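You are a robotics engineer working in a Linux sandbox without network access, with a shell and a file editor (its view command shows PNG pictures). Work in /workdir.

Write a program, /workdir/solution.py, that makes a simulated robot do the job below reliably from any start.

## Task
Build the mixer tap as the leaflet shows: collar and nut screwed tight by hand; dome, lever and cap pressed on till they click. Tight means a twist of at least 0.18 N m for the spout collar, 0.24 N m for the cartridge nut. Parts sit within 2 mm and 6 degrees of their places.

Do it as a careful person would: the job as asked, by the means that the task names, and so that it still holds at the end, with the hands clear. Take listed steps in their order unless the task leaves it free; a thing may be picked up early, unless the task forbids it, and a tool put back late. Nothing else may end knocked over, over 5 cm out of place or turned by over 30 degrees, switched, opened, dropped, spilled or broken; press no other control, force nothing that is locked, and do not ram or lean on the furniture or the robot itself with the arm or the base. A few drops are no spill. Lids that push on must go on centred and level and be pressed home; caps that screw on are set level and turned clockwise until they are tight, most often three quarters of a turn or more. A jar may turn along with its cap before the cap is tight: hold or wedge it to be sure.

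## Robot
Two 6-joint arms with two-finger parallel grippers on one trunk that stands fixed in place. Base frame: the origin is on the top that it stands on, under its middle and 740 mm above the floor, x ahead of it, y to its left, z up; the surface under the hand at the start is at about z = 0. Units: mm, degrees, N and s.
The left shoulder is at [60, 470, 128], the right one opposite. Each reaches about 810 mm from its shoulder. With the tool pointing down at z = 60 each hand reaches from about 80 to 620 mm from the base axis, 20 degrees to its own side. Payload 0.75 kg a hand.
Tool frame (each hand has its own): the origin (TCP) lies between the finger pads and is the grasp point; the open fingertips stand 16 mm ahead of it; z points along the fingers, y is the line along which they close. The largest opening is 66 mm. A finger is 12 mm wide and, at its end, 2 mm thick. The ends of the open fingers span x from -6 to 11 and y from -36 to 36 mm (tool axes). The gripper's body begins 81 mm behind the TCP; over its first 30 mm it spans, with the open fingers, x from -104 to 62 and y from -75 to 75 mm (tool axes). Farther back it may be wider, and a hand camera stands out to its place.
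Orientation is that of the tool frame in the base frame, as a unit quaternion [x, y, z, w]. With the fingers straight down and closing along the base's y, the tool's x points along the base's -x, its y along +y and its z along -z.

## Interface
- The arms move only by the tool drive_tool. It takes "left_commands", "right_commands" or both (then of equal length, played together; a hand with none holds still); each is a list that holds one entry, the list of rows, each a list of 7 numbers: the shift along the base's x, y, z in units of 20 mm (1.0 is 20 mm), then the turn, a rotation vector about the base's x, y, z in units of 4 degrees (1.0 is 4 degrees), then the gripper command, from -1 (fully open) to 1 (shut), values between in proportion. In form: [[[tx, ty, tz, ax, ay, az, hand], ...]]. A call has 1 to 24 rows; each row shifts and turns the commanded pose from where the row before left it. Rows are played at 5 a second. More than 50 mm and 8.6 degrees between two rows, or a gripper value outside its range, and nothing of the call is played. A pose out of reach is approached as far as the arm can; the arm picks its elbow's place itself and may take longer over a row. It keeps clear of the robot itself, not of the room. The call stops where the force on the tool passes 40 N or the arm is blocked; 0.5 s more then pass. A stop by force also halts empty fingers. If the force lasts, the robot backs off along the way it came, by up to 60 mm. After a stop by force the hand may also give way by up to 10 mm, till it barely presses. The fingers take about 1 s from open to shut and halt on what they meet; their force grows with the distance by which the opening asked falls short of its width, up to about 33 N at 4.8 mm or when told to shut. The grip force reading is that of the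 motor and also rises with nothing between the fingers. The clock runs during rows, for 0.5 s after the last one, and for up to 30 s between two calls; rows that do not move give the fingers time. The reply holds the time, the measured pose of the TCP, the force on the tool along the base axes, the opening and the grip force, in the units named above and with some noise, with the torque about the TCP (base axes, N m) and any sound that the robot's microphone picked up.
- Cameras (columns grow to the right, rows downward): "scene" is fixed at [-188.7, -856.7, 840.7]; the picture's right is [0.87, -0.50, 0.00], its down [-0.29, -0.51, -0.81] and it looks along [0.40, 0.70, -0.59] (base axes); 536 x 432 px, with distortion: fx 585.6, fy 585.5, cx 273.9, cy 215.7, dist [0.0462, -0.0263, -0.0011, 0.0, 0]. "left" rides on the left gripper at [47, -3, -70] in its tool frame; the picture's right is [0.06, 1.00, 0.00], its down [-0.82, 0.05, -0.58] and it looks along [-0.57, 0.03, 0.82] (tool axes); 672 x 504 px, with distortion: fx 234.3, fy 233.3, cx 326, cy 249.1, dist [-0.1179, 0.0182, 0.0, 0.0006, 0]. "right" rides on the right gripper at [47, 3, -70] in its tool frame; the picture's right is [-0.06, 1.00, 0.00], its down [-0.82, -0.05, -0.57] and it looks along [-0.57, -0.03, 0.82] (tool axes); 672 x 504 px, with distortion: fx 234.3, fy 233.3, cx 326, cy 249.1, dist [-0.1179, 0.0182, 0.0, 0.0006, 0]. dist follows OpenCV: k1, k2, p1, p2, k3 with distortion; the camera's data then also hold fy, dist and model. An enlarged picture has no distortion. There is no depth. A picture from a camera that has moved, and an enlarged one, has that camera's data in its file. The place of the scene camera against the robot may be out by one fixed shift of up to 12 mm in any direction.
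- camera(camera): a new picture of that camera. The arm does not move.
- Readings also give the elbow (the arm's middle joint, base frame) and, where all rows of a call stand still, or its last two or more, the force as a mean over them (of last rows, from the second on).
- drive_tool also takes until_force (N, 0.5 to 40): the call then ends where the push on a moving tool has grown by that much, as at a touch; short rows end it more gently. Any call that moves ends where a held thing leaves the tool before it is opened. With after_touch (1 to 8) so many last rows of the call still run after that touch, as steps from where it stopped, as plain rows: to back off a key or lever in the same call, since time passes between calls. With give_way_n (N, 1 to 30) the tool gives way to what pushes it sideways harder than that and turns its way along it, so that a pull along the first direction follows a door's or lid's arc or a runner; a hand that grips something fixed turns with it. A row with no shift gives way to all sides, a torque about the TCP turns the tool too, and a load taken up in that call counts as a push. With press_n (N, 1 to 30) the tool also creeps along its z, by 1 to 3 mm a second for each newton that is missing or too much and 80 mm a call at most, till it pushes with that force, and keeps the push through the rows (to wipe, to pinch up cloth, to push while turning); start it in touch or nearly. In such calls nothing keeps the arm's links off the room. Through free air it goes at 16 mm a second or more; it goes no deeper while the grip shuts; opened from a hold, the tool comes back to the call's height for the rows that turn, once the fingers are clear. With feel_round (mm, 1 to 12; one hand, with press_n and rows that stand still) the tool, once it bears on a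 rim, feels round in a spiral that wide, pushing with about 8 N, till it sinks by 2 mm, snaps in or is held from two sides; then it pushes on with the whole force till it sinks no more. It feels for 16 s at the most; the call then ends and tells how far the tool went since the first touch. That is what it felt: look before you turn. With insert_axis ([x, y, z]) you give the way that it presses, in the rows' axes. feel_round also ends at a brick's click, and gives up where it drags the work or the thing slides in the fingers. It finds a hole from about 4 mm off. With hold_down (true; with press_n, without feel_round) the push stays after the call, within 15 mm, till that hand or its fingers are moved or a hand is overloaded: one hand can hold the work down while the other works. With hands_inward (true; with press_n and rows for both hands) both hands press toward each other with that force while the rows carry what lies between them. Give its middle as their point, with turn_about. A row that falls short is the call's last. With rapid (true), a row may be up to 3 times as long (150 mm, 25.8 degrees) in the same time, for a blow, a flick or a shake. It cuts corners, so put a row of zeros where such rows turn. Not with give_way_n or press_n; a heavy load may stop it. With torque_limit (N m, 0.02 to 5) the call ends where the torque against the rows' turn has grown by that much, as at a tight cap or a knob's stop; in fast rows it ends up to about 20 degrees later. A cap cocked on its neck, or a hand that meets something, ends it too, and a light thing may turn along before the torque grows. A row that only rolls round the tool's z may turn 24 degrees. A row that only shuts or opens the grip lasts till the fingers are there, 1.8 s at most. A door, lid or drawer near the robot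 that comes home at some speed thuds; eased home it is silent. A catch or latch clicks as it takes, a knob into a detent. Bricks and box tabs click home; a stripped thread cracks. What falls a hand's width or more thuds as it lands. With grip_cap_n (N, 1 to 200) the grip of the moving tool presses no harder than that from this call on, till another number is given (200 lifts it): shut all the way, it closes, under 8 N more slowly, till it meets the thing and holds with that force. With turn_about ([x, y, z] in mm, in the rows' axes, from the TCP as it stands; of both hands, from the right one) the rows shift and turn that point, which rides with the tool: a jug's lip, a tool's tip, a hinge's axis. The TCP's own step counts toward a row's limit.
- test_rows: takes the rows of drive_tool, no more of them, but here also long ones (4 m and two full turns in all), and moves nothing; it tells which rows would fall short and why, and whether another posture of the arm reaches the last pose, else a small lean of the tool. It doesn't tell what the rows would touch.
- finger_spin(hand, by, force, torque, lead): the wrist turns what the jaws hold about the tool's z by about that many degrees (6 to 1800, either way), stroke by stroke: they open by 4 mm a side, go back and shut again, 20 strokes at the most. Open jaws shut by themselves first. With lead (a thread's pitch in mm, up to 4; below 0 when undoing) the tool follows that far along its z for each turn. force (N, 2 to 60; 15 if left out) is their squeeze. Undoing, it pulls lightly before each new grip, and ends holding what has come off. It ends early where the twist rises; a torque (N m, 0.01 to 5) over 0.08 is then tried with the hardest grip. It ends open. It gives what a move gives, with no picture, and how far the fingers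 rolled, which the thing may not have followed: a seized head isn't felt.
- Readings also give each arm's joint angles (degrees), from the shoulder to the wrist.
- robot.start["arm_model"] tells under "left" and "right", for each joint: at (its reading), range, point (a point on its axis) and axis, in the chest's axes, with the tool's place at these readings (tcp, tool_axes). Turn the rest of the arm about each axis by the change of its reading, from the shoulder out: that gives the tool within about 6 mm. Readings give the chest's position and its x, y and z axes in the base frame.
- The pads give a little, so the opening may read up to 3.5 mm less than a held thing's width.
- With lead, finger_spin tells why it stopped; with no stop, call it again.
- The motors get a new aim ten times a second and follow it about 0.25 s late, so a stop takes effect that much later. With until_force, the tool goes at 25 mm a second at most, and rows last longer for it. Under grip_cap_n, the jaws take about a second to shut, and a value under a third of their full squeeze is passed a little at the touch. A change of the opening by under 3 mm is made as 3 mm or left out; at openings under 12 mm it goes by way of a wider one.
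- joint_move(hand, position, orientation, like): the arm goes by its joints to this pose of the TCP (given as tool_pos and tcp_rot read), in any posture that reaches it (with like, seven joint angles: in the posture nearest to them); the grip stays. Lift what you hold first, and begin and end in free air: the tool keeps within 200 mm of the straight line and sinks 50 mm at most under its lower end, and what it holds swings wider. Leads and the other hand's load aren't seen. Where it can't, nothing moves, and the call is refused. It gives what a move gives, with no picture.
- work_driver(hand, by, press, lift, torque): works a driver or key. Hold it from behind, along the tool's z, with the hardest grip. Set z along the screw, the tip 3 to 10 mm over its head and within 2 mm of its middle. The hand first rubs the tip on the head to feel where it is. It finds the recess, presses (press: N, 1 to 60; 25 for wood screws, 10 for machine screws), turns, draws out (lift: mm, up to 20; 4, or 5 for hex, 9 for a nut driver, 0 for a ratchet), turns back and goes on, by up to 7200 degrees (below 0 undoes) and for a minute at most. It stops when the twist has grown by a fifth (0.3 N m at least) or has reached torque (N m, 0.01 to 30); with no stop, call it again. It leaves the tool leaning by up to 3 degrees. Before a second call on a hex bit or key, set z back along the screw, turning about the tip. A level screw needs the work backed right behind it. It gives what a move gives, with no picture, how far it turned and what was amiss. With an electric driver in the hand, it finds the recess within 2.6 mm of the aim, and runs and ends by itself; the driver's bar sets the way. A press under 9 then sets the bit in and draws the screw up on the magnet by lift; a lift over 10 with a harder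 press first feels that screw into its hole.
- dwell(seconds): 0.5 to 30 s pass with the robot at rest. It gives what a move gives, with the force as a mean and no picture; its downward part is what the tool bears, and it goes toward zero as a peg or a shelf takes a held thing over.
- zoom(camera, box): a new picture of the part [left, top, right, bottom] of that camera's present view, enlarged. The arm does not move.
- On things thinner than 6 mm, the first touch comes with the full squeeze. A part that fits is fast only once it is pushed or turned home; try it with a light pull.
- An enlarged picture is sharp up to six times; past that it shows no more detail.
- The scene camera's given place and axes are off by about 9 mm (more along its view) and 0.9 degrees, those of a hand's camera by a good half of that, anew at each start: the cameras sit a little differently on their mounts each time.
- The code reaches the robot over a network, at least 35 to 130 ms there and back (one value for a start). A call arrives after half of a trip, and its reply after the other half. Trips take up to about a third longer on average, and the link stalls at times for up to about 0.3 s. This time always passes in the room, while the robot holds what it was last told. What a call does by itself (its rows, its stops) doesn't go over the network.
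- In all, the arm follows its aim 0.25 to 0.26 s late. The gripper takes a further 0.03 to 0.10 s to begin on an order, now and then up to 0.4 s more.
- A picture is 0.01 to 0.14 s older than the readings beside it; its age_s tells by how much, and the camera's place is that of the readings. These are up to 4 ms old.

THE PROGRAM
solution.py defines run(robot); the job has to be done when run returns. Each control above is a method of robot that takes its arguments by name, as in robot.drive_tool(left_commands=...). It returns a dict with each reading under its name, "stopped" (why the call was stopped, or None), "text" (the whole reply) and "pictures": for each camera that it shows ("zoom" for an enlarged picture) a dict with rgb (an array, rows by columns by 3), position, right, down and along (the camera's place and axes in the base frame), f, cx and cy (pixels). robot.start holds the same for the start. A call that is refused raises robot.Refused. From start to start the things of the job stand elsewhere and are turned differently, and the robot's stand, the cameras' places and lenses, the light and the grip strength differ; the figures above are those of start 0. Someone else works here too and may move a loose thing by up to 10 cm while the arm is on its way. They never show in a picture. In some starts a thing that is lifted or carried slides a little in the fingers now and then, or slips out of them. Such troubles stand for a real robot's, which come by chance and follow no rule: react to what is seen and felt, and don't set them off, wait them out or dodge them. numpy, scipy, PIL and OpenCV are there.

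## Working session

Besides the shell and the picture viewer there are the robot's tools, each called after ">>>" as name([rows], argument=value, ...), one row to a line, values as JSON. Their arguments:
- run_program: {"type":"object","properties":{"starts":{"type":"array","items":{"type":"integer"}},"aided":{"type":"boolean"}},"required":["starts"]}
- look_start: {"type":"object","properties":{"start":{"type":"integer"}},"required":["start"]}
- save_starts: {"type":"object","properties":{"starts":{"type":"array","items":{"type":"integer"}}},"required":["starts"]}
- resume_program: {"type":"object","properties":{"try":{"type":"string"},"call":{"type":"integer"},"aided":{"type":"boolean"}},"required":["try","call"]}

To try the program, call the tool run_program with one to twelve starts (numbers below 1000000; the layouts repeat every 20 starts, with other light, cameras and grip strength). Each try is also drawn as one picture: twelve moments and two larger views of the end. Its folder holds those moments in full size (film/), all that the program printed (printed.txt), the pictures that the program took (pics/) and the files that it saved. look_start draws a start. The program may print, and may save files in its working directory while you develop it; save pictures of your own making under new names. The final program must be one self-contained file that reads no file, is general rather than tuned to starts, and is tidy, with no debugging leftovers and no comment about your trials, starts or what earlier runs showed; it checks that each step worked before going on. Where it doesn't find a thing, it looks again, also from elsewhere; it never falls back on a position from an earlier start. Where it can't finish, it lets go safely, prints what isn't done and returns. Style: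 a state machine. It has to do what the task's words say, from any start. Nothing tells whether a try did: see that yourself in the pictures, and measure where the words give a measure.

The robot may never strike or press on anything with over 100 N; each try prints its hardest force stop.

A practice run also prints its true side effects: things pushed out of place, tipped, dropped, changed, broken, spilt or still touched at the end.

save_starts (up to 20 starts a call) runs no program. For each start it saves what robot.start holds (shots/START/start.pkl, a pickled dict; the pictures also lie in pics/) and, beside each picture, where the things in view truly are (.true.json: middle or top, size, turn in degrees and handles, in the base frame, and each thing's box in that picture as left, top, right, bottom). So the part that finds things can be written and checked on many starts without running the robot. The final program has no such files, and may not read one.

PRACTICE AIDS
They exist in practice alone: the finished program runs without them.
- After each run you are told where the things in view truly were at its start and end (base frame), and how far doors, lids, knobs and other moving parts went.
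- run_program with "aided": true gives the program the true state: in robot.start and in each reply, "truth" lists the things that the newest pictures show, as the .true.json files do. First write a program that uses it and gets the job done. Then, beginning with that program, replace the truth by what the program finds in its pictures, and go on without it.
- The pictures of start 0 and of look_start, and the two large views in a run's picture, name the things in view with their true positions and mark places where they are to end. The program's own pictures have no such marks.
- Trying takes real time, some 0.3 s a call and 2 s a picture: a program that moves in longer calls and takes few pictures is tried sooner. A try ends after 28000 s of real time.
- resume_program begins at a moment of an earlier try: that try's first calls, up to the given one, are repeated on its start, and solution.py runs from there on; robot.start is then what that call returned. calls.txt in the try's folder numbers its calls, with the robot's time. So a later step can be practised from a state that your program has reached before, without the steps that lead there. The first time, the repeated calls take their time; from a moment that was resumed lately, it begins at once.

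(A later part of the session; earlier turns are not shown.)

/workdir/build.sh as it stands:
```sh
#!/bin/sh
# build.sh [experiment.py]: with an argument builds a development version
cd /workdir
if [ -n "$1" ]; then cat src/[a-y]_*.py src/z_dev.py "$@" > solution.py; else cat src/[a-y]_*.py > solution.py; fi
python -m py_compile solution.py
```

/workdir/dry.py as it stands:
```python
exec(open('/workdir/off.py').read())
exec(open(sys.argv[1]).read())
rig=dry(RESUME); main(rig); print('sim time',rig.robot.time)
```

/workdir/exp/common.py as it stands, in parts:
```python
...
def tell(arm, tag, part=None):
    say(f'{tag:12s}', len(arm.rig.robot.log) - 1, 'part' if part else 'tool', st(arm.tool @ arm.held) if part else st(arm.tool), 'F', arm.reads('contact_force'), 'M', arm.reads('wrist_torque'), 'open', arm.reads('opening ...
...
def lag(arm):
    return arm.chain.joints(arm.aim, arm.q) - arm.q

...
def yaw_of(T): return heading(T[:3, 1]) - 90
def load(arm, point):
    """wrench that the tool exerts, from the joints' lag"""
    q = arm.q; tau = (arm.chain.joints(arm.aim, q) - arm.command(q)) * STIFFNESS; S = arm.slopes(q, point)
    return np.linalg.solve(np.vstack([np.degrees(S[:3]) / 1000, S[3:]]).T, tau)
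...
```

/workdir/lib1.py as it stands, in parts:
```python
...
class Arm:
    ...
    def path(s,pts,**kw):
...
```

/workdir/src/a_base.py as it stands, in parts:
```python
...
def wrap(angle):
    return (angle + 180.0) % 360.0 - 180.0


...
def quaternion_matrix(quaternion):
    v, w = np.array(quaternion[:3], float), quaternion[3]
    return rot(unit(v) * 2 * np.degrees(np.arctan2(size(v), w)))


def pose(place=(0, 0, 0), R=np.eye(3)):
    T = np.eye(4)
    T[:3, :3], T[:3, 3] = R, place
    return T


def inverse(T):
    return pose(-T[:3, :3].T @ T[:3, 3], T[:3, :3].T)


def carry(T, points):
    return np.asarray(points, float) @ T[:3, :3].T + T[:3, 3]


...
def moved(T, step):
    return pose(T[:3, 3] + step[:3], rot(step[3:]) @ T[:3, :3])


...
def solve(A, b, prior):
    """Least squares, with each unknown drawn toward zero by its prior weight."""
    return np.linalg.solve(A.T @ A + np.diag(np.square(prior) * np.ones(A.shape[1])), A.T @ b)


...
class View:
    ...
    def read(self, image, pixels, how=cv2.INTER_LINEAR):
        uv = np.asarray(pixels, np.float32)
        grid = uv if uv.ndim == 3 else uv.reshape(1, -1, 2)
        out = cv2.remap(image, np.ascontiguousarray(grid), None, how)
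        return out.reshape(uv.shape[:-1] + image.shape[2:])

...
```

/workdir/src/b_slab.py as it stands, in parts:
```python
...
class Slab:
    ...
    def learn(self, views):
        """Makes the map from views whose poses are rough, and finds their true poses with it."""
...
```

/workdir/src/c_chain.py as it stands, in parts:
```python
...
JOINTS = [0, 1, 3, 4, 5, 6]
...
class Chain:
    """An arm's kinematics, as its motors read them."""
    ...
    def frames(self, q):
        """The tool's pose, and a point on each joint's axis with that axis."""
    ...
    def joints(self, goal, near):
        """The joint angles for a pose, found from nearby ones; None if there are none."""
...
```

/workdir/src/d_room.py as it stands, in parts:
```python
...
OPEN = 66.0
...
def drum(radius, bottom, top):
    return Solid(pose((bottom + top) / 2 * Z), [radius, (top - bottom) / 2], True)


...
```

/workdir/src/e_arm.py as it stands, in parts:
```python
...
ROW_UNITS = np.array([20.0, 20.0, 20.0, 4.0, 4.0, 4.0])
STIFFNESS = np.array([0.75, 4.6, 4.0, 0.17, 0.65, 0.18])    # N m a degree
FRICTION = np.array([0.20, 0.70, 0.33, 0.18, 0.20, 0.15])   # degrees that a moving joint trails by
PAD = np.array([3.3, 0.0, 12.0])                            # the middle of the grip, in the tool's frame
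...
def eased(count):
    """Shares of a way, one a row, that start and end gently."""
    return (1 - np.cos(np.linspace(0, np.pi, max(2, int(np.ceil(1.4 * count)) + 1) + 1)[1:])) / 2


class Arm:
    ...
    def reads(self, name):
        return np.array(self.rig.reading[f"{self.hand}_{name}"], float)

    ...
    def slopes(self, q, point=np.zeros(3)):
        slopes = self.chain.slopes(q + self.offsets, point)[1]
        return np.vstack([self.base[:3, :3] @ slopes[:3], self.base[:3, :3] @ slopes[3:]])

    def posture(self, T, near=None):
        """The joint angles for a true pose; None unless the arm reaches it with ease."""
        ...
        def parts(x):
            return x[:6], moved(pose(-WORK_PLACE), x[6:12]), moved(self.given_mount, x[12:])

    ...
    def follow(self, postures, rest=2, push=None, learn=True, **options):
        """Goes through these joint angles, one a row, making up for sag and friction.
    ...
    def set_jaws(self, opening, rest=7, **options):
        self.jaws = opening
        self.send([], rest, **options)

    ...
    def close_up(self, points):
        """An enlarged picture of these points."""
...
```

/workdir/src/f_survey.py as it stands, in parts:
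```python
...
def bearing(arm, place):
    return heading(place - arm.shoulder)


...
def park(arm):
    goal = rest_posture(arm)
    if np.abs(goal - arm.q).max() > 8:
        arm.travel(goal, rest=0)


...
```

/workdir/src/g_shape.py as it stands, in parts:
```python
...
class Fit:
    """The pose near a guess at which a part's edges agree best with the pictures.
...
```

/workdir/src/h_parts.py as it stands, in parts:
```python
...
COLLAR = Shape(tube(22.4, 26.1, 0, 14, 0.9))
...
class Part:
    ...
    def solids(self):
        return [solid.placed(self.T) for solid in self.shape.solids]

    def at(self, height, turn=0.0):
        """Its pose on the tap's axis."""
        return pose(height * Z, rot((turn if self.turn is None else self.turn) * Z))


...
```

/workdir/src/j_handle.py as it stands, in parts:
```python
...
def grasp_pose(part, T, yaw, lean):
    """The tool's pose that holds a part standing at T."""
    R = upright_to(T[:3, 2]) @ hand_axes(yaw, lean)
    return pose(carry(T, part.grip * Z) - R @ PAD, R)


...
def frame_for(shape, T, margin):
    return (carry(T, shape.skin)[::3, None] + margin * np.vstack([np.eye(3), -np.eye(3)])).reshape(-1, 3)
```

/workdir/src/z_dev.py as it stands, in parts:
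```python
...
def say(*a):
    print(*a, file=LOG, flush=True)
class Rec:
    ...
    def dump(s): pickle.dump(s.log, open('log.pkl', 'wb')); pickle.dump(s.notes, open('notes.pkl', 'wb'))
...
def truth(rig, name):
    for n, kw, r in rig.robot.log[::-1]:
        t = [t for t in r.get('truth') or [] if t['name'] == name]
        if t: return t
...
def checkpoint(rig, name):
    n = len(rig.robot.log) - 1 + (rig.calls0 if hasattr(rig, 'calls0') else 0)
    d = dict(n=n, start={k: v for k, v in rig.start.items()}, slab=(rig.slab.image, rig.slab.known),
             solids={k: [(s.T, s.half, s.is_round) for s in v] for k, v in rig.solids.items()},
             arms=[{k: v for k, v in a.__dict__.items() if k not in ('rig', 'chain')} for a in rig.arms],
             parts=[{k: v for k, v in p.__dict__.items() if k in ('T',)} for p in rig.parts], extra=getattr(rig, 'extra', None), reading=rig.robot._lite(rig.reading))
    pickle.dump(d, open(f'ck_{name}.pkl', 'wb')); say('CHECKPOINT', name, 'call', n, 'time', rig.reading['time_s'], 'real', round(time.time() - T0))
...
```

```bash
cd /workdir
cat >> exp/common.py <<'EOF'
def swing(arm, part, z, a, b, lean, force=0, rate=8, rest=0, ease=True, **kw):
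    q = arm.q; qs = []; n = abs(b - a) / rate
    for s in (eased(n / 1.15) if ease else np.arange(1, int(n + .99) + 1) / int(n + .99)):
        q = arm.posture(grasp_pose(part, part.at(z), a + s * (b - a), lean), q); qs.append(q)
    try: arm.follow(qs, rest=rest, learn=False, push=(PAD, [np.array([0, 0, -force, 0, 0, 0.])] * len(qs)), **kw)
    except Setback as e: say('   STOP', e); return False
    finally: say(f'swing {b:6.1f}', len(arm.rig.robot.log) - 1, carry(arm.tool, PAD) - part.grip * Z, 'lost', round(wrap(yaw_of(arm.tool) - b), 2), 'F', arm.reads('contact_force'), 'M', arm.reads('wrist_torque'), 'J6', round(lag(arm)[5], 2), 'open', arm.reads('opening'))
    return True
EOF
cat > exp/e5.py <<'EOF'
RESUME='/workdir/runs/014_start0/ck_collar_90.pkl'
def main(rig):
    part = rig.parts[3]; arm = rig.arms[0]; b = bearing(arm, np.zeros(3)); z = 153; lean = 32
    say('trim', arm.trim); arm.trim[[0, 3, 4, 5]] = 0
    for k in range(16):
        arm.set_jaws(OPEN, rest=2)
        swing(arm, part, z, yaw_of(arm.tool), b + 50, lean, rest=1)
        arm.set_jaws(0, rest=3); arm.held = inverse(arm.tool) @ part.at(z)
        ok = swing(arm, part, z, b + 50, b - 50, lean, 2, torque_limit=0.25)
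        o = arm.other; v = o.close_up(np.array([[x, y, h] for x in (-30, 30) for y in (-30, 30) for h in (130, 175)]))
        f = Fit(COLLAR, [v], part.at(z), (1, 1, 1.5, 1, 1, .1), screens=[drum(21.5, 90, 163)] + arm.solids()[4:6] * 0); say('  collar', f.T[:3, 3], round(f.score, 2), [t['centre'] for t in truth(rig, 'spout collar')])
        z = max(148, z - 0.5)
        if not ok: break
    checkpoint(rig, 'collar_stop'); a = yaw_of(arm.tool)
    if a < b - 20:
        arm.set_jaws(OPEN, rest=2); swing(arm, part, z, a, b + 30, lean, rest=1); arm.set_jaws(0, rest=3); a = yaw_of(arm.tool)
    for k in range(20):
        swing(arm, part, z, a - 2 * k, a - 2 * k - 2, lean, 1, rest=1, ease=False)
EOF
./build.sh exp/common.py exp/e5.py; sed -i 's/^    return rig\nEOF//' off.py; echo "truth=lambda *a:[]" >> off.py; python dry.py exp/e5.py > /tmp/o.txt; head -5 /tmp/o.txt; tail -1 /tmp/o.txt
```

```text
trim [ 0.39 -0.05  0.62  0.62 -0.32 -0.16]
swing   -7.8 2 [ -0.  -0. 153.] lost -0.0 F [-1.9  2.2  3.9] M [ 0.06 -0.01  0.09] J6 0.15 open 66.0
swing -107.8 4 [  1.71   2.93 147.62] lost -0.11 F [-1.9  2.2  3.9] M [ 0.06 -0.01  0.09] J6 -0.15 open 0.0
  collar [  0.   0. 153.] 0.6 []
swing   -7.8 6 [ -0.   -0.  152.5] lost -0.0 F [-1.9  2.2  3.9] M [ 0.06 -0.01  0.09] J6 0.15 open 66.0
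sim time 215.7000000000001
```

>>> resume_program(try="014_start0", call=150, aided=true)

```text
start 0: the program ran to its end; ended at 384 s after 25 calls; force stops 0; side effects: mixer collar is still touched; picture: runs/018_start0/film.png
truly, at the start (base frame, mm): slide ring middle [470.0, 255.0, 27.0], turned 180.0 degrees; tap spout middle [416.0, 155.0, 52.0], turned -90.0 degrees; slide ring middle [380.0, 255.0, 27.0], turned 180.0 degrees; tap cartridge middle [479.0, -133.0, 54.0], turned 5.0 degrees; spout collar middle [261.0, 224.0, 19.0], turned 115.0 degrees; cartridge nut middle [420.0, -175.0, 23.0], turned -90.0 degrees; dome cover middle [488.0, -208.0, 22.0], turned -101.0 degrees; tap lever middle [447.0, -275.0, 32.0], turned -90.0 degrees; lever cap middle [330.0, -265.0, 26.0], turned -90.0 degrees; tap body middle [370.0, -15.0, 87.0], turned -90.0 degrees; tap parts board middle [370.0, -15.0, 31.0], turned -90.0 degrees; mixer tap leaflet middle [672.0, -90.0, 133.0], turned -93.0 degrees
truly, at the end (base frame, mm): slide ring middle [370.0, -8.0, 146.0], turned 63.0 degrees; tap spout middle [296.0, -9.0, 135.0], turned -89.0 degrees; slide ring middle [371.0, -8.0, 93.0], turned 67.0 degrees; tap cartridge middle [479.0, -133.0, 54.0], turned 5.0 degrees; spout collar middle [370.0, -8.0, 160.0], turned -74.0 degrees; cartridge nut middle [420.0, -175.0, 23.0], turned -90.0 degrees; dome cover middle [488.0, -208.0, 22.0], turned -101.0 degrees; tap lever middle [447.0, -275.0, 32.0], turned -90.0 degrees; lever cap middle [330.0, -265.0, 26.0], turned -90.0 degrees; tap body middle [370.0, -8.0, 87.0], turned -89.0 degrees; tap parts board middle [370.0, -15.0, 31.0], turned -90.0 degrees; mixer tap leaflet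 middle [672.0, -90.0, 133.0], turned -93.0 degrees
```

```bash
cd /workdir; cut -c1-200 runs/018_start0/log.txt
```

```text
trim [ 0.39 -0.05  0.62  0.62 -0.32 -0.16]
swing   -7.8 2 [  4.85   7.4  152.26] lost -0.78 F [-4.  13.7 -2.3] M [-0.91 -0.18 -0.87] J6 1.98 open 65.9
   # 4 drive_tool stopped in row 5 (left hand): the torque grew by the amount asked; the commanded pose is now the measured one
   STOP the left arm stopped: stopped in row 5 (left hand): the torque grew by the amount asked; the commanded pose is now the measured one
swing -107.8 4 [  4.98   6.08 152.04] lost 84.8 F [ 0.9  0.7 -1.8] M [-0.09  0.06 -0.08] J6 0.04 open 50.2
  collar [ -3.04   2.38 155.91] 0.36 [[371.0, -8.0, 160.0]]
CHECKPOINT collar_stop call 155 time 363.2 real 453
swing  -25.0 6 [  5.12   5.81 152.16] lost 0.6 F [ 2.  -0.5  0. ] M [ 0.34 -0.19  0.08] J6 0.08 open 50.2
swing  -27.0 7 [  5.08   5.55 152.06] lost 0.58 F [ 3.5 -2.2 -0.5] M [ 0.41 -0.16  0.07] J6 0.12 open 50.2
swing  -29.0 8 [  4.52   5.3  151.95] lost 0.65 F [ 2.1 -0.4 -0.4] M [ 0.43 -0.04  0.09] J6 -0.01 open 50.2
swing  -31.0 9 [  4.41   5.14 151.97] lost 0.56 F [ 3.1 -2.1  0.6] M [ 0.35 -0.12  0.06] J6 0.08 open 50.2
swing  -33.0 10 [  4.27   5.03 152.04] lost 0.58 F [ 2.3 -1.5 -0.1] M [0.46 0.   0.07] J6 -0.0 open 50.2
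swing  -35.0 11 [  4.26   4.84 151.98] lost 0.68 F [ 2.9 -2.4  1. ] M [ 0.38 -0.28  0.07] J6 -0.06 open 50.2
swing  -37.0 12 [  4.15   4.77 151.98] lost 0.27 F [ 3.8 -3.5 -1.3] M [ 0.39 -0.28  0.07] J6 0.42 open 50.2
swing  -39.0 13 [  4.06   4.49 152.04] lost 0.4 F [ 3.4 -2.7  0.4] M [ 0.4  -0.27  0.08] J6 0.22 open 50.2
swing  -41.0 14 [  3.95   4.42 151.96] lost 0.33 F [ 2.1 -1.6 -0.8] M [ 0.37 -0.26  0.05] J6 0.35 open 50.2
swing  -43.0 15 [  3.85   4.23 151.97] lost 0.37 F [ 3.6 -3.2  0.7] M [ 0.44 -0.24  0.03] J6 0.22 open 50.2
swing  -45.0 16 [  3.7    4.1  151.93] lost 0.3 F [ 3.2 -3.3  0.5] M [ 0.47 -0.23  0.07] J6 0.13 open 50.2
swing  -47.0 17 [  3.62   3.92 151.85] lost 0.22 F [ 3.1 -5.2  0.2] M [ 0.43 -0.27  0.07] J6 0.18 open 50.2
swing  -49.0 18 [  3.69   3.94 152.05] lost 0.18 F [ 3.3 -4.7  1. ] M [ 0.46 -0.22  0.04] J6 0.29 open 50.2
swing  -51.0 19 [  3.59   3.73 152.07] lost -0.0 F [ 2.7 -2.8 -4.8] M [ 0.2  -0.45 -0.03] J6 0.56 open 50.2
swing  -53.0 20 [  3.45   3.65 152.06] lost 0.33 F [ 3.8 -2.6 -0.3] M [ 0.43 -0.23  0.07] J6 -0.0 open 50.2
swing  -55.0 21 [  3.33   3.53 152.1 ] lost -0.23 F [ 1.9 -1.8 -4.1] M [ 0.17 -0.48 -0.01] J6 0.91 open 50.2
swing  -57.0 22 [  3.11   3.45 152.08] lost 0.02 F [ 4.1 -3.7 -1.8] M [ 0.4  -0.24  0.04] J6 0.51 open 50.2
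swing  -59.0 23 [  2.98   3.42 152.16] lost 0.16 F [ 3.9 -1.8 -5.8] M [ 0.2  -0.48  0.03] J6 0.31 open 50.2
swing  -61.0 24 [  2.21   3.75 152.13] lost 0.56 F [ 2.7 -0.8 -4.7] M [-0.07 -0.45  0.06] J6 -0.48 open 50.2
swing  -63.0 25 [  1.89   3.8  152.03] lost 0.2 F [-1.4  2.2 -1.2] M [ 0.15 -0.44  0.06] J6 0.04 open 50.2
real 570 cpu 3 {'drive_tool': 156, 'n_drive_tool': 24, 'zoom': 2, 'n_zoom': 1}
```

```bash
cd /workdir
cat > exp/e5.py <<'EOF'
RESUME='/workdir/runs/014_start0/ck_collar_90.pkl'
def main(rig):
    part = rig.parts[3]; arm = rig.arms[0]; b = bearing(arm, np.zeros(3)); z = 153; lean = 32
    arm.trim[:] = [0, -0.25, 0.3, 0, 0, 0]; park(arm.other)
    for k in range(16):
        arm.set_jaws(OPEN, rest=2)
        swing(arm, part, z, yaw_of(arm.tool), b + 50, lean, rest=1)
        arm.set_jaws(0, rest=3); arm.held = inverse(arm.tool) @ part.at(z); tell(arm, 'closed', part)
        ok = swing(arm, part, z, b + 50, b - 50, lean, 2, torque_limit=0.25)
        v = arm.close_up(frame_for(COLLAR, part.at(z), 8))
        f = Fit(COLLAR, [v], part.at(z), (1, 1, 1.5, 1, 1, .1), screens=[drum(21.5, 90, 163)]); say('  collar', f.T[:3, 3], round(f.score, 2), [(t['centre'], t['yaw']) for t in truth(rig, 'spout collar')])
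        z = max(148, z - 0.5)
        if not ok: break
    checkpoint(rig, 'collar_stop'); a = yaw_of(arm.tool)
    if a < b - 10:
        arm.set_jaws(OPEN, rest=2); swing(arm, part, z, a, b + 30, lean, rest=1); arm.set_jaws(0, rest=3); a = yaw_of(arm.tool)
    for k in range(20):
        swing(arm, part, z, a - 2 * k, a - 2 * k - 2, lean, 1, rest=1, ease=False)
EOF
./build.sh exp/common.py exp/e5.py; python dry.py exp/e5.py > /tmp/o.txt; tail -1 /tmp/o.txt
```

```text
sim time 218.40000000000012
```

>>> resume_program(try="014_start0", call=150, aided=true)

```text
start 0: the program ran to its end; ended at 535 s after 76 calls; force stops 0; side effects: mixer collar is still touched; picture: runs/019_start0/film.png
truly, at the start (base frame, mm): slide ring middle [470.0, 255.0, 27.0], turned 180.0 degrees; tap spout middle [416.0, 155.0, 52.0], turned -90.0 degrees; slide ring middle [380.0, 255.0, 27.0], turned 180.0 degrees; tap cartridge middle [479.0, -133.0, 54.0], turned 5.0 degrees; spout collar middle [261.0, 224.0, 19.0], turned 115.0 degrees; cartridge nut middle [420.0, -175.0, 23.0], turned -90.0 degrees; dome cover middle [488.0, -208.0, 22.0], turned -101.0 degrees; tap lever middle [447.0, -275.0, 32.0], turned -90.0 degrees; lever cap middle [330.0, -265.0, 26.0], turned -90.0 degrees; tap body middle [370.0, -15.0, 87.0], turned -90.0 degrees; tap parts board middle [370.0, -15.0, 31.0], turned -90.0 degrees; mixer tap leaflet middle [672.0, -90.0, 133.0], turned -93.0 degrees
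truly, at the end (base frame, mm): slide ring middle [364.0, -6.0, 146.0], turned 37.0 degrees; tap spout middle [291.0, 5.0, 136.0], turned -98.0 degrees; slide ring middle [365.0, -5.0, 93.0], turned 60.0 degrees; tap cartridge middle [478.0, -133.0, 54.0], turned 5.0 degrees; spout collar middle [365.0, -5.0, 156.0], turned -3.0 degrees; cartridge nut middle [420.0, -175.0, 23.0], turned -90.0 degrees; dome cover middle [488.0, -208.0, 22.0], turned -101.0 degrees; tap lever middle [447.0, -275.0, 31.0], turned -90.0 degrees; lever cap middle [330.0, -265.0, 26.0], turned -90.0 degrees; tap body middle [365.0, -5.0, 87.0], turned -94.0 degrees; tap parts board middle [370.0, -15.0, 31.0], turned -90.0 degrees; mixer tap leaflet middle [672.0, -90.0, 133.0], turned -93.0 degrees; orange t-shirt middle [672.0, -434.0, 44.0], its own corners (two of the hem, then the upper outer ends) [[680.0, -527.0, 3.0], [654.0, -423.0, 2.0], [801.0, -514.0, 12.0], [613.0, -502.0, 1.0]], the middle of its top edge [704.0, -323.0, 5.0], 12% lying open
```

```bash
cd /workdir; cut -c1-160 runs/019_start0/log.txt
```

```text
swing   -7.8 3 [  0.61   0.8  156.51] lost 0.01 F [-2.2  5.7 -2.1] M [-0.09 -0.01 -0.05] J6 -0.02 open 65.9
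closed       4 part [ -0.   0. 153.   0.   0.   0.] F [-2.6  6.4  0.1] M [-0.32 -0.06 -0.11] open 50.4 32.8
swing -107.8 5 [ -0.93  -0.32 156.24] lost 0.35 F [-1.7  1.6  0.9] M [-0.07 -0.08  0.08] J6 -0.44 open 50.4
  collar [ -0.77   0.39 152.28] 0.58 [([370.0, -15.0, 160.0], -122.0)]
swing   -7.8 8 [  0.47   1.89 155.27] lost -0.25 F [-1.8  5.7 -1.9] M [-0.11 -0.03 -0.04] J6 0.12 open 65.9
closed       9 part [  0.    0.  152.5   0.    0.    0. ] F [-1.6  4.2  0.6] M [-0.17 -0.04 -0.06] open 50.8 33.2
swing -107.8 10 [ -0.87   0.51 154.97] lost 0.02 F [-4.2  4.9  1.8] M [-0.13 -0.16  0.11] J6 -0.59 open 50.8
  collar [ -0.62   0.4  152.05] 0.58 [([370.0, -15.0, 159.0], 137.0)]
swing   -7.8 13 [  2.31   2.04 155.59] lost -0.11 F [-1.6  4.6 -0.8] M [-0.06  0.05 -0.02] J6 0.17 open 65.7
closed       14 part [  0.   0. 152.   0.   0.   0.] F [-1.   2.7 -0.1] M [-0.18 -0.03 -0.09] open 50.4 33.1
swing -107.8 15 [ -1.75  -0.64 154.96] lost 0.24 F [-3.6  2.1  1.5] M [-0.16 -0.1   0.06] J6 -0.53 open 50.2
  collar [ -1.16   1.37 151.2 ] 0.57 [([369.0, -14.0, 159.0], 37.0)]
swing   -7.8 18 [  1.81   2.63 154.3 ] lost -0.21 F [-2.7  4.3 -2. ] M [-0.13  0.02 -0.08] J6 0.22 open 65.9
closed       19 part [  0.    0.  151.5   0.    0.    0. ] F [-1.6  5.8 -0.3] M [-0.25 -0.09 -0.13] open 50.8 33.5
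swing -107.8 20 [ -1.92  -0.21 153.81] lost -0.02 F [-2.7  2.2  1.4] M [-0.13 -0.12  0.09] J6 -0.38 open 50.8
  collar [ -1.17   1.71 151.  ] 0.58 [([369.0, -13.0, 158.0], -64.0)]
swing   -7.8 23 [  2.53   2.47 154.52] lost -0.18 F [-2.4  6.  -2. ] M [-0.1   0.03 -0.03] J6 0.16 open 65.9
closed       24 part [  0.   0. 151.   0.   0.   0.] F [-2.3  5.7  0.7] M [-0.27 -0.15 -0.08] open 50.2 32.6
swing -107.8 25 [ -2.13  -0.45 154.06] lost 0.2 F [-2.2  1.9  0.6] M [-0.18 -0.07  0.08] J6 -0.63 open 50.2
  collar [ -1.34   1.64 150.2 ] 0.56 [([369.0, -13.0, 158.0], -164.0)]
swing   -7.8 28 [  1.82   2.59 153.92] lost -0.05 F [-1.2  5.  -3. ] M [-0.09 -0.03 -0.05] J6 0.21 open 65.9
closed       29 part [  0.    0.  150.5   0.    0.    0. ] F [-3.8  8.2  0.2] M [-0.29 -0.04 -0.06] open 50.8 32.6
swing -107.8 30 [ -2.36  -0.26 153.57] lost 0.0 F [-5.2  4.6  2.5] M [-0.14 -0.13  0.08] J6 -0.57 open 50.8
  collar [ -1.4    2.05 150.2 ] 0.56 [([369.0, -13.0, 158.0], 95.0)]
swing   -7.8 33 [  2.97   2.13 153.22] lost -0.12 F [-1.8  5.6 -0.8] M [-0.11  0.   -0.03] J6 0.65 open 65.9
closed       34 part [  0.   0. 150.   0.   0.   0.] F [-2.5  4.9  0.3] M [-0.13 -0.04 -0.07] open 50.2 33.0
swing -107.8 35 [ -3.17  -1.57 153.01] lost -0.18 F [-3.1  0.3  1.5] M [-0.08 -0.15  0.1 ] J6 -0.32 open 50.2
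  collar [ -1.73   2.75 149.6 ] 0.57 [([369.0, -12.0, 157.0], -5.0)]
swing   -7.8 38 [  3.68   1.92 152.88] lost -0.17 F [-1.1  4.9 -1.8] M [-0.12  0.02 -0.04] J6 0.3 open 65.9
closed       39 part [  0.    0.  149.5   0.    0.    0. ] F [-3.8  8.5  0.2] M [-0.32  0.01 -0.09] open 50.8 32.9
swing -107.8 40 [ -4.12  -0.8  152.35] lost -0.49 F [-5.   3.3  1.9] M [-0.08 -0.21  0.13] J6 -0.37 open 50.6
  collar [ -1.81   2.26 147.  ] 0.53 [([368.0, -11.0, 157.0], -106.0)]
swing   -7.8 43 [  2.96   2.05 151.8 ] lost -0.2 F [-1.8  4.8 -0.9] M [-0.14 -0.01 -0.03] J6 0.25 open 65.7
closed       44 part [ -0.   0. 149.   0.   0.   0.] F [-2.5  6.7  1. ] M [-0.23 -0.08 -0.09] open 50.2 33.0
swing -107.8 45 [ -5.24  -1.12 151.5 ] lost -1.06 F [-7.   6.8  1.7] M [-0.05 -0.32  0.14] J6 0.09 open 50.2
  collar [ -2.29   3.07 147.1 ] 0.5 [([368.0, -10.0, 156.0], 150.0)]
swing   -7.8 48 [  3.56   2.38 152.47] lost -0.21 F [-1.8  6.3 -1.1] M [-0.07 -0.06 -0.04] J6 0.69 open 65.9
closed       49 part [  0.    0.  148.5   0.    0.    0. ] F [-2.5  3.3  4.3] M [0.12 0.12 0.07] open 50.4 32.8
swing -107.8 50 [ -5.52  -1.79 151.49] lost -1.23 F [-7.7  6.1  2.3] M [-0.09 -0.34  0.11] J6 0.34 open 50.4
  collar [ -1.83   0.46 148.15] 0.39 [([367.0, -9.0, 156.0], 46.0)]
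swing   -7.8 53 [  5.     3.01 152.  ] lost -0.48 F [-1.6  5.9 -1.5] M [-0.08 -0.01 -0.07] J6 1.14 open 65.9
closed       54 part [  0.   0. 148.   0.   0.   0.] F [-3.   6.6  0.4] M [0.04 0.11 0.  ] open 50.2 33.7
   # 55 drive_tool stopped in row 9 (left hand): the torque grew by the amount asked; the commanded pose is now the measured one
   STOP the left arm stopped: stopped in row 9 (left hand): the torque grew by the amount asked; the commanded pose is now the measured one
swing -107.8 55 [  2.14   2.31 151.73] lost 70.25 F [-1.4  3.7 -3. ] M [-0.33  0.12 -0.3 ] J6 -0.01 open 50.2
  collar [ -0.35   1.12 145.1 ] 0.4 [([366.0, -8.0, 156.0], 16.0)]
CHECKPOINT collar_stop call 206 time 514.8 real 698
swing  -39.5 57 [  3.16   1.22 151.86] lost 1.13 F [ 0.3 -1.6 -0.8] M [ 0.43 -0.08  0.3 ] J6 -1.32 open 50.2
swing  -41.5 58 [  3.44   0.83 151.86] lost 1.58 F [ 0.4 -3.  -0.4] M [ 0.32 -0.05  0.27] J6 -2.02 open 50.2
swing  -43.5 59 [  3.23   0.59 151.86] lost 1.43 F [ 1.9 -4.7 -1.2] M [ 0.38 -0.19  0.29] J6 -1.9 open 50.2
swing  -45.5 60 [  2.97   0.34 151.79] lost 1.52 F [ 1.5 -4.2 -1.8] M [ 0.39 -0.19  0.36] J6 -2.13 open 50.2
swing  -47.5 61 [  2.76   0.18 151.83] lost 1.23 F [ 3.2 -4.6 -0.7] M [ 0.3  -0.25  0.35] J6 -1.61 open 50.2
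swing  -49.5 62 [  2.74  -0.47 151.48] lost 1.61 F [-1.8  0.2  2. ] M [ 0.25 -0.13  0.36] J6 -1.94 open 50.2
swing  -51.5 63 [  2.69  -0.64 151.65] lost 1.8 F [ 1.8 -3.2 -2.4] M [ 0.25 -0.12  0.33] J6 -2.21 open 50.2
swing  -53.5 64 [  2.37  -0.8  151.64] lost 1.59 F [ 1.9 -5.  -1.6] M [ 0.31 -0.12  0.34] J6 -1.91 open 50.2
swing  -55.5 65 [  2.3   -1.2  151.39] lost 1.92 F [ 0.2 -1.3  4.8] M [ 0.32 -0.1   0.4 ] J6 -2.24 open 50.2
swing  -57.5 66 [  2.28  -1.21 151.37] lost 2.49 F [-0.4 -1.6 -0.1] M [ 0.14 -0.18  0.5 ] J6 -2.87 open 50.2
swing  -59.5 67 [  1.76  -0.91 151.33] lost 2.82 F [-1.2  0.5 -1.7] M [-0.01 -0.23  0.56] J6 -3.3 open 50.2
swing  -61.5 68 [  1.6   -0.86 151.43] lost 2.84 F [-1.6 -0.1 -0.5] M [ 0.1  -0.22  0.6 ] J6 -3.22 open 50.2
swing  -63.5 69 [  1.04  -0.75 151.33] lost 2.93 F [-2.7  0.6 -1. ] M [ 0.02 -0.28  0.62] J6 -3.32 open 50.0
swing  -65.5 70 [  0.84  -0.06 151.3 ] lost 2.56 F [-4.2  3.6 -6. ] M [ 0.04 -0.32  0.57] J6 -2.59 open 50.0
swing  -67.5 71 [  0.93  -1.62 151.61] lost 1.49 F [-2.8  2.  -6.1] M [-0.08 -0.11  0.17] J6 -1.43 open 49.6
swing  -69.5 72 [ -0.22  -2.03 151.93] lost 1.06 F [ 2.  -5.  -1.3] M [ 0.14 -0.12  0.21] J6 -0.92 open 49.1
swing  -71.5 73 [ -0.62  -2.27 152.05] lost 1.36 F [-2.3  2.4 -6.3] M [-0.06 -0.19  0.26] J6 -1.55 open 48.9
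swing  -73.5 74 [ -0.82  -2.78 152.54] lost 1.33 F [-1.6  0.5 -6.3] M [-0.11 -0.17  0.27] J6 -1.33 open 48.5
swing  -75.5 75 [ -1.    -3.28 152.61] lost 1.73 F [-4.1  2.3 -4.3] M [-0.08 -0.18  0.32] J6 -1.84 open 48.3
swing  -77.5 76 [ -1.93  -3.47 152.9 ] lost 1.9 F [ 0.  -3.1 -1.4] M [-0.03 -0.08  0.39] J6 -2.18 open 48.3
real 840 cpu 10 {'drive_tool': 809, 'n_drive_tool': 65, 'zoom': 18, 'n_zoom': 11}
```

```bash
cd /workdir
cat > t15.py <<'EOF'
exec(open('/workdir/off.py').read())
def extract(runs, upto):
    """chain of (run, last call used); gives per-call joint command paths and readings"""
    out=[]; aim={}; ch=None
    for run,last in zip(runs,upto):
        log=pickle.load(open(f'runs/{run}/log.pkl','rb'))
        if ch is None:
            ch={h:Chain(log[0][2],h) for h in ('left','right')}; qq={h:np.array(log[0][2][h+'_joint angles'])[JOINTS] for h in ch}
        for n,kw,r in log[1:last+1]:
            if n not in('joint_move','drive_tool'): continue
            for h in ch:
                q=np.array(r[h+'_joint angles'])[JOINTS]; T,S=ch[h].slopes(q); q=q+solve(S[:3],np.array(r[h+'_tool_pos'])-T[:3,3],3.0)
                if n=='joint_move' and kw['hand']==h: aim[h]=pose(kw['position'],quaternion_matrix(kw['orientation']))
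                rows=kw.get(h+'_commands')
                if rows and h in aim:
                    c=ch[h].joints(aim[h],qq[h]); path=[c]
                    for row in rows[0]:
                        aim[h]=moved(aim[h],np.array(row[:6])*ROW_UNITS); c=ch[h].joints(aim[h],c) if c is not None else None; path.append(c)
                    if r['stopped']: aim[h]=pose(r[h+'_tool_pos'],quaternion_matrix(r[h+'_tcp_rot']))
                    elif c is not None: out.append(dict(h=h,ch=ch[h],path=np.array(path),q=q,run=run,rest=sum(1 for row in rows[0][::-1] if not np.any(row[:6])),F=r[h+'_contact_force'],open=r[h+'_opening'],t=r['time_s']))
                qq[h]=q
    return out
if __name__=='__main__':
    sets={'s0':extract(['010_start0','011_start0','013_start0','014_start0','019_start0'],[32,31,30,57,54]),'s1':extract(['008_start1'],[999]),'s5':extract(['008_start5'],[999]),'s0b':extract(['009_start0'],[999])}
    pickle.dump({k:[{a:b for a,b in d.items()} for d in v] for k,v in sets.items()},open('lagsets.pkl','wb'))
    for k,v in sets.items(): print(k,len(v))
EOF
python t15.py; cat > t16.py <<'EOF'
exec(open('/workdir/dv.py').read())
sets=pickle.load(open('lagsets.pkl','rb'))
def parts(ch,q):
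    T,points,axes=ch.frames(q)
    mids=(points[1]+points[2])/2,(points[2]+points[4])/2,T[:3,3]-120*T[:3,2],T[:3,3]-120*T[:3,2]+10*T[:3,0],T[:3,3]-110*T[:3,2]
    g=[(np.cross(m-points,-Z)*axes).sum(1)*(np.arange(6)<c)/1000 for m,c in zip(mids,(2,3,6,6,6))]
    return np.array(g)
for name,D in sets.items():
  for h in ('left','right'):
    E=[d for d in D if d['h']==h]; rows=[]
    for d in E:
        p=d['path']; way=np.zeros(6); 
        for j in range(6):
            s=0
            for a,b in zip(p,p[1:]): s=np.clip(s+(b[j]-a[j])/(FRICTION[j]),-1,1)
            way[j]=s
        big=np.abs(p[-1]-p[0])>2.5*FRICTION
        if np.abs(p[-1]-p[0]).max()>3 and d['rest']>=1 and d['open']>55: rows.append((p[-1]-d['q'],way,big,parts(d['ch'],d['q']),d['rest']))
    if len(rows)<6: continue
    print(name,h,len(rows))
    for j in range(6):
        R=[r for r in rows if r[2][j] and abs(r[1][j])>.99]
        g=lambda r:-(5*r[3][0,j]+5*r[3][1,j]+5*r[3][2,j])/STIFFNESS[j]
        A=np.array([[1,r[1][j],g(r)] for r in R]); y=np.array([r[0][j] for r in R]); x=solve(A,y-A[:,2],[.01,.01,.05]); x[2]+=1
        print('   J',j+1,len(R),'const,fric,grav',x,'mean g',A[:,2].mean().round(2),'at mean',(x[0]+(x[2]-1)*A[:,2].mean()).round(2),'rms',(A@x-y).std().round(2))
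EOF
python t16.py
```

```text
s0 155
s1 0
s5 0
s0b 159
s0 left 27
   J 1 24 const,fric,grav [-0.02  0.24  1.  ] mean g 0.0 at mean -0.02 rms 0.18
   J 2 15 const,fric,grav [-0.24  0.51  0.57] mean g -0.84 at mean 0.12 rms 0.14
   J 3 15 const,fric,grav [0.56 0.29 1.82] mean g -0.54 at mean 0.12 rms 0.19
   J 4 25 const,fric,grav [-0.06  0.11  0.26] mean g -0.56 at mean 0.36 rms 0.2
   J 5 17 const,fric,grav [-0.15  0.2  -0.46] mean g -0.07 at mean -0.05 rms 0.17
   J 6 27 const,fric,grav [0.09 0.18 0.92] mean g -0.0 at mean 0.09 rms 0.27
s0 right 8
   J 1 8 const,fric,grav [0.08 0.09 1.  ] mean g 0.0 at mean 0.08 rms 0.04
   J 2 7 const,fric,grav [-0.9   0.86  0.16] mean g -0.77 at mean -0.26 rms 0.07
   J 3 8 const,fric,grav [-1.78  0.44 -2.14] mean g -0.58 at mean 0.05 rms 0.16
   J 4 8 const,fric,grav [-0.17  0.    0.21] mean g -0.0 at mean -0.17 rms 0.1
   J 5 8 const,fric,grav [0.02 0.25 0.66] mean g -0.16 at mean 0.07 rms 0.15
   J 6 8 const,fric,grav [0.28 0.12 0.99] mean g 0.0 at mean 0.28 rms 0.13
s0b left 16
   J 1 14 const,fric,grav [-0.07  0.18  1.  ] mean g 0.0 at mean -0.07 rms 0.13
   J 2 14 const,fric,grav [-0.22  0.62  0.9 ] mean g -0.79 at mean -0.13 rms 0.14
   J 3 16 const,fric,grav [0.04 0.26 0.49] mean g -0.57 at mean 0.33 rms 0.25
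   J 4 15 const,fric,grav [0.07 0.11 0.37] mean g -0.22 at mean 0.2 rms 0.19
   J 5 16 const,fric,grav [-0.08  0.02  1.11] mean g -0.12 at mean -0.1 rms 0.16
   J 6 16 const,fric,grav [-0.07  0.27  0.92] mean g -0.0 at mean -0.07 rms 0.26
s0b right 24
   J 1 22 const,fric,grav [-0.07  0.15  1.  ] mean g 0.0 at mean -0.07 rms 0.1
   J 2 19 const,fric,grav [0.03 0.68 1.17] mean g -0.83 at mean -0.12 rms 0.2
   J 3 24 const,fric,grav [-0.76  0.35 -0.64] mean g -0.56 at mean 0.16 rms 0.23
   J 4 23 const,fric,grav [-0.07  0.05  0.22] mean g 0.15 at mean -0.18 rms 0.16
   J 5 24 const,fric,grav [-0.02  0.23  0.54] mean g -0.09 at mean 0.02 rms 0.2
   J 6 23 const,fric,grav [0.02 0.06 1.04] mean g 0.0 at mean 0.02 rms 0.2
```

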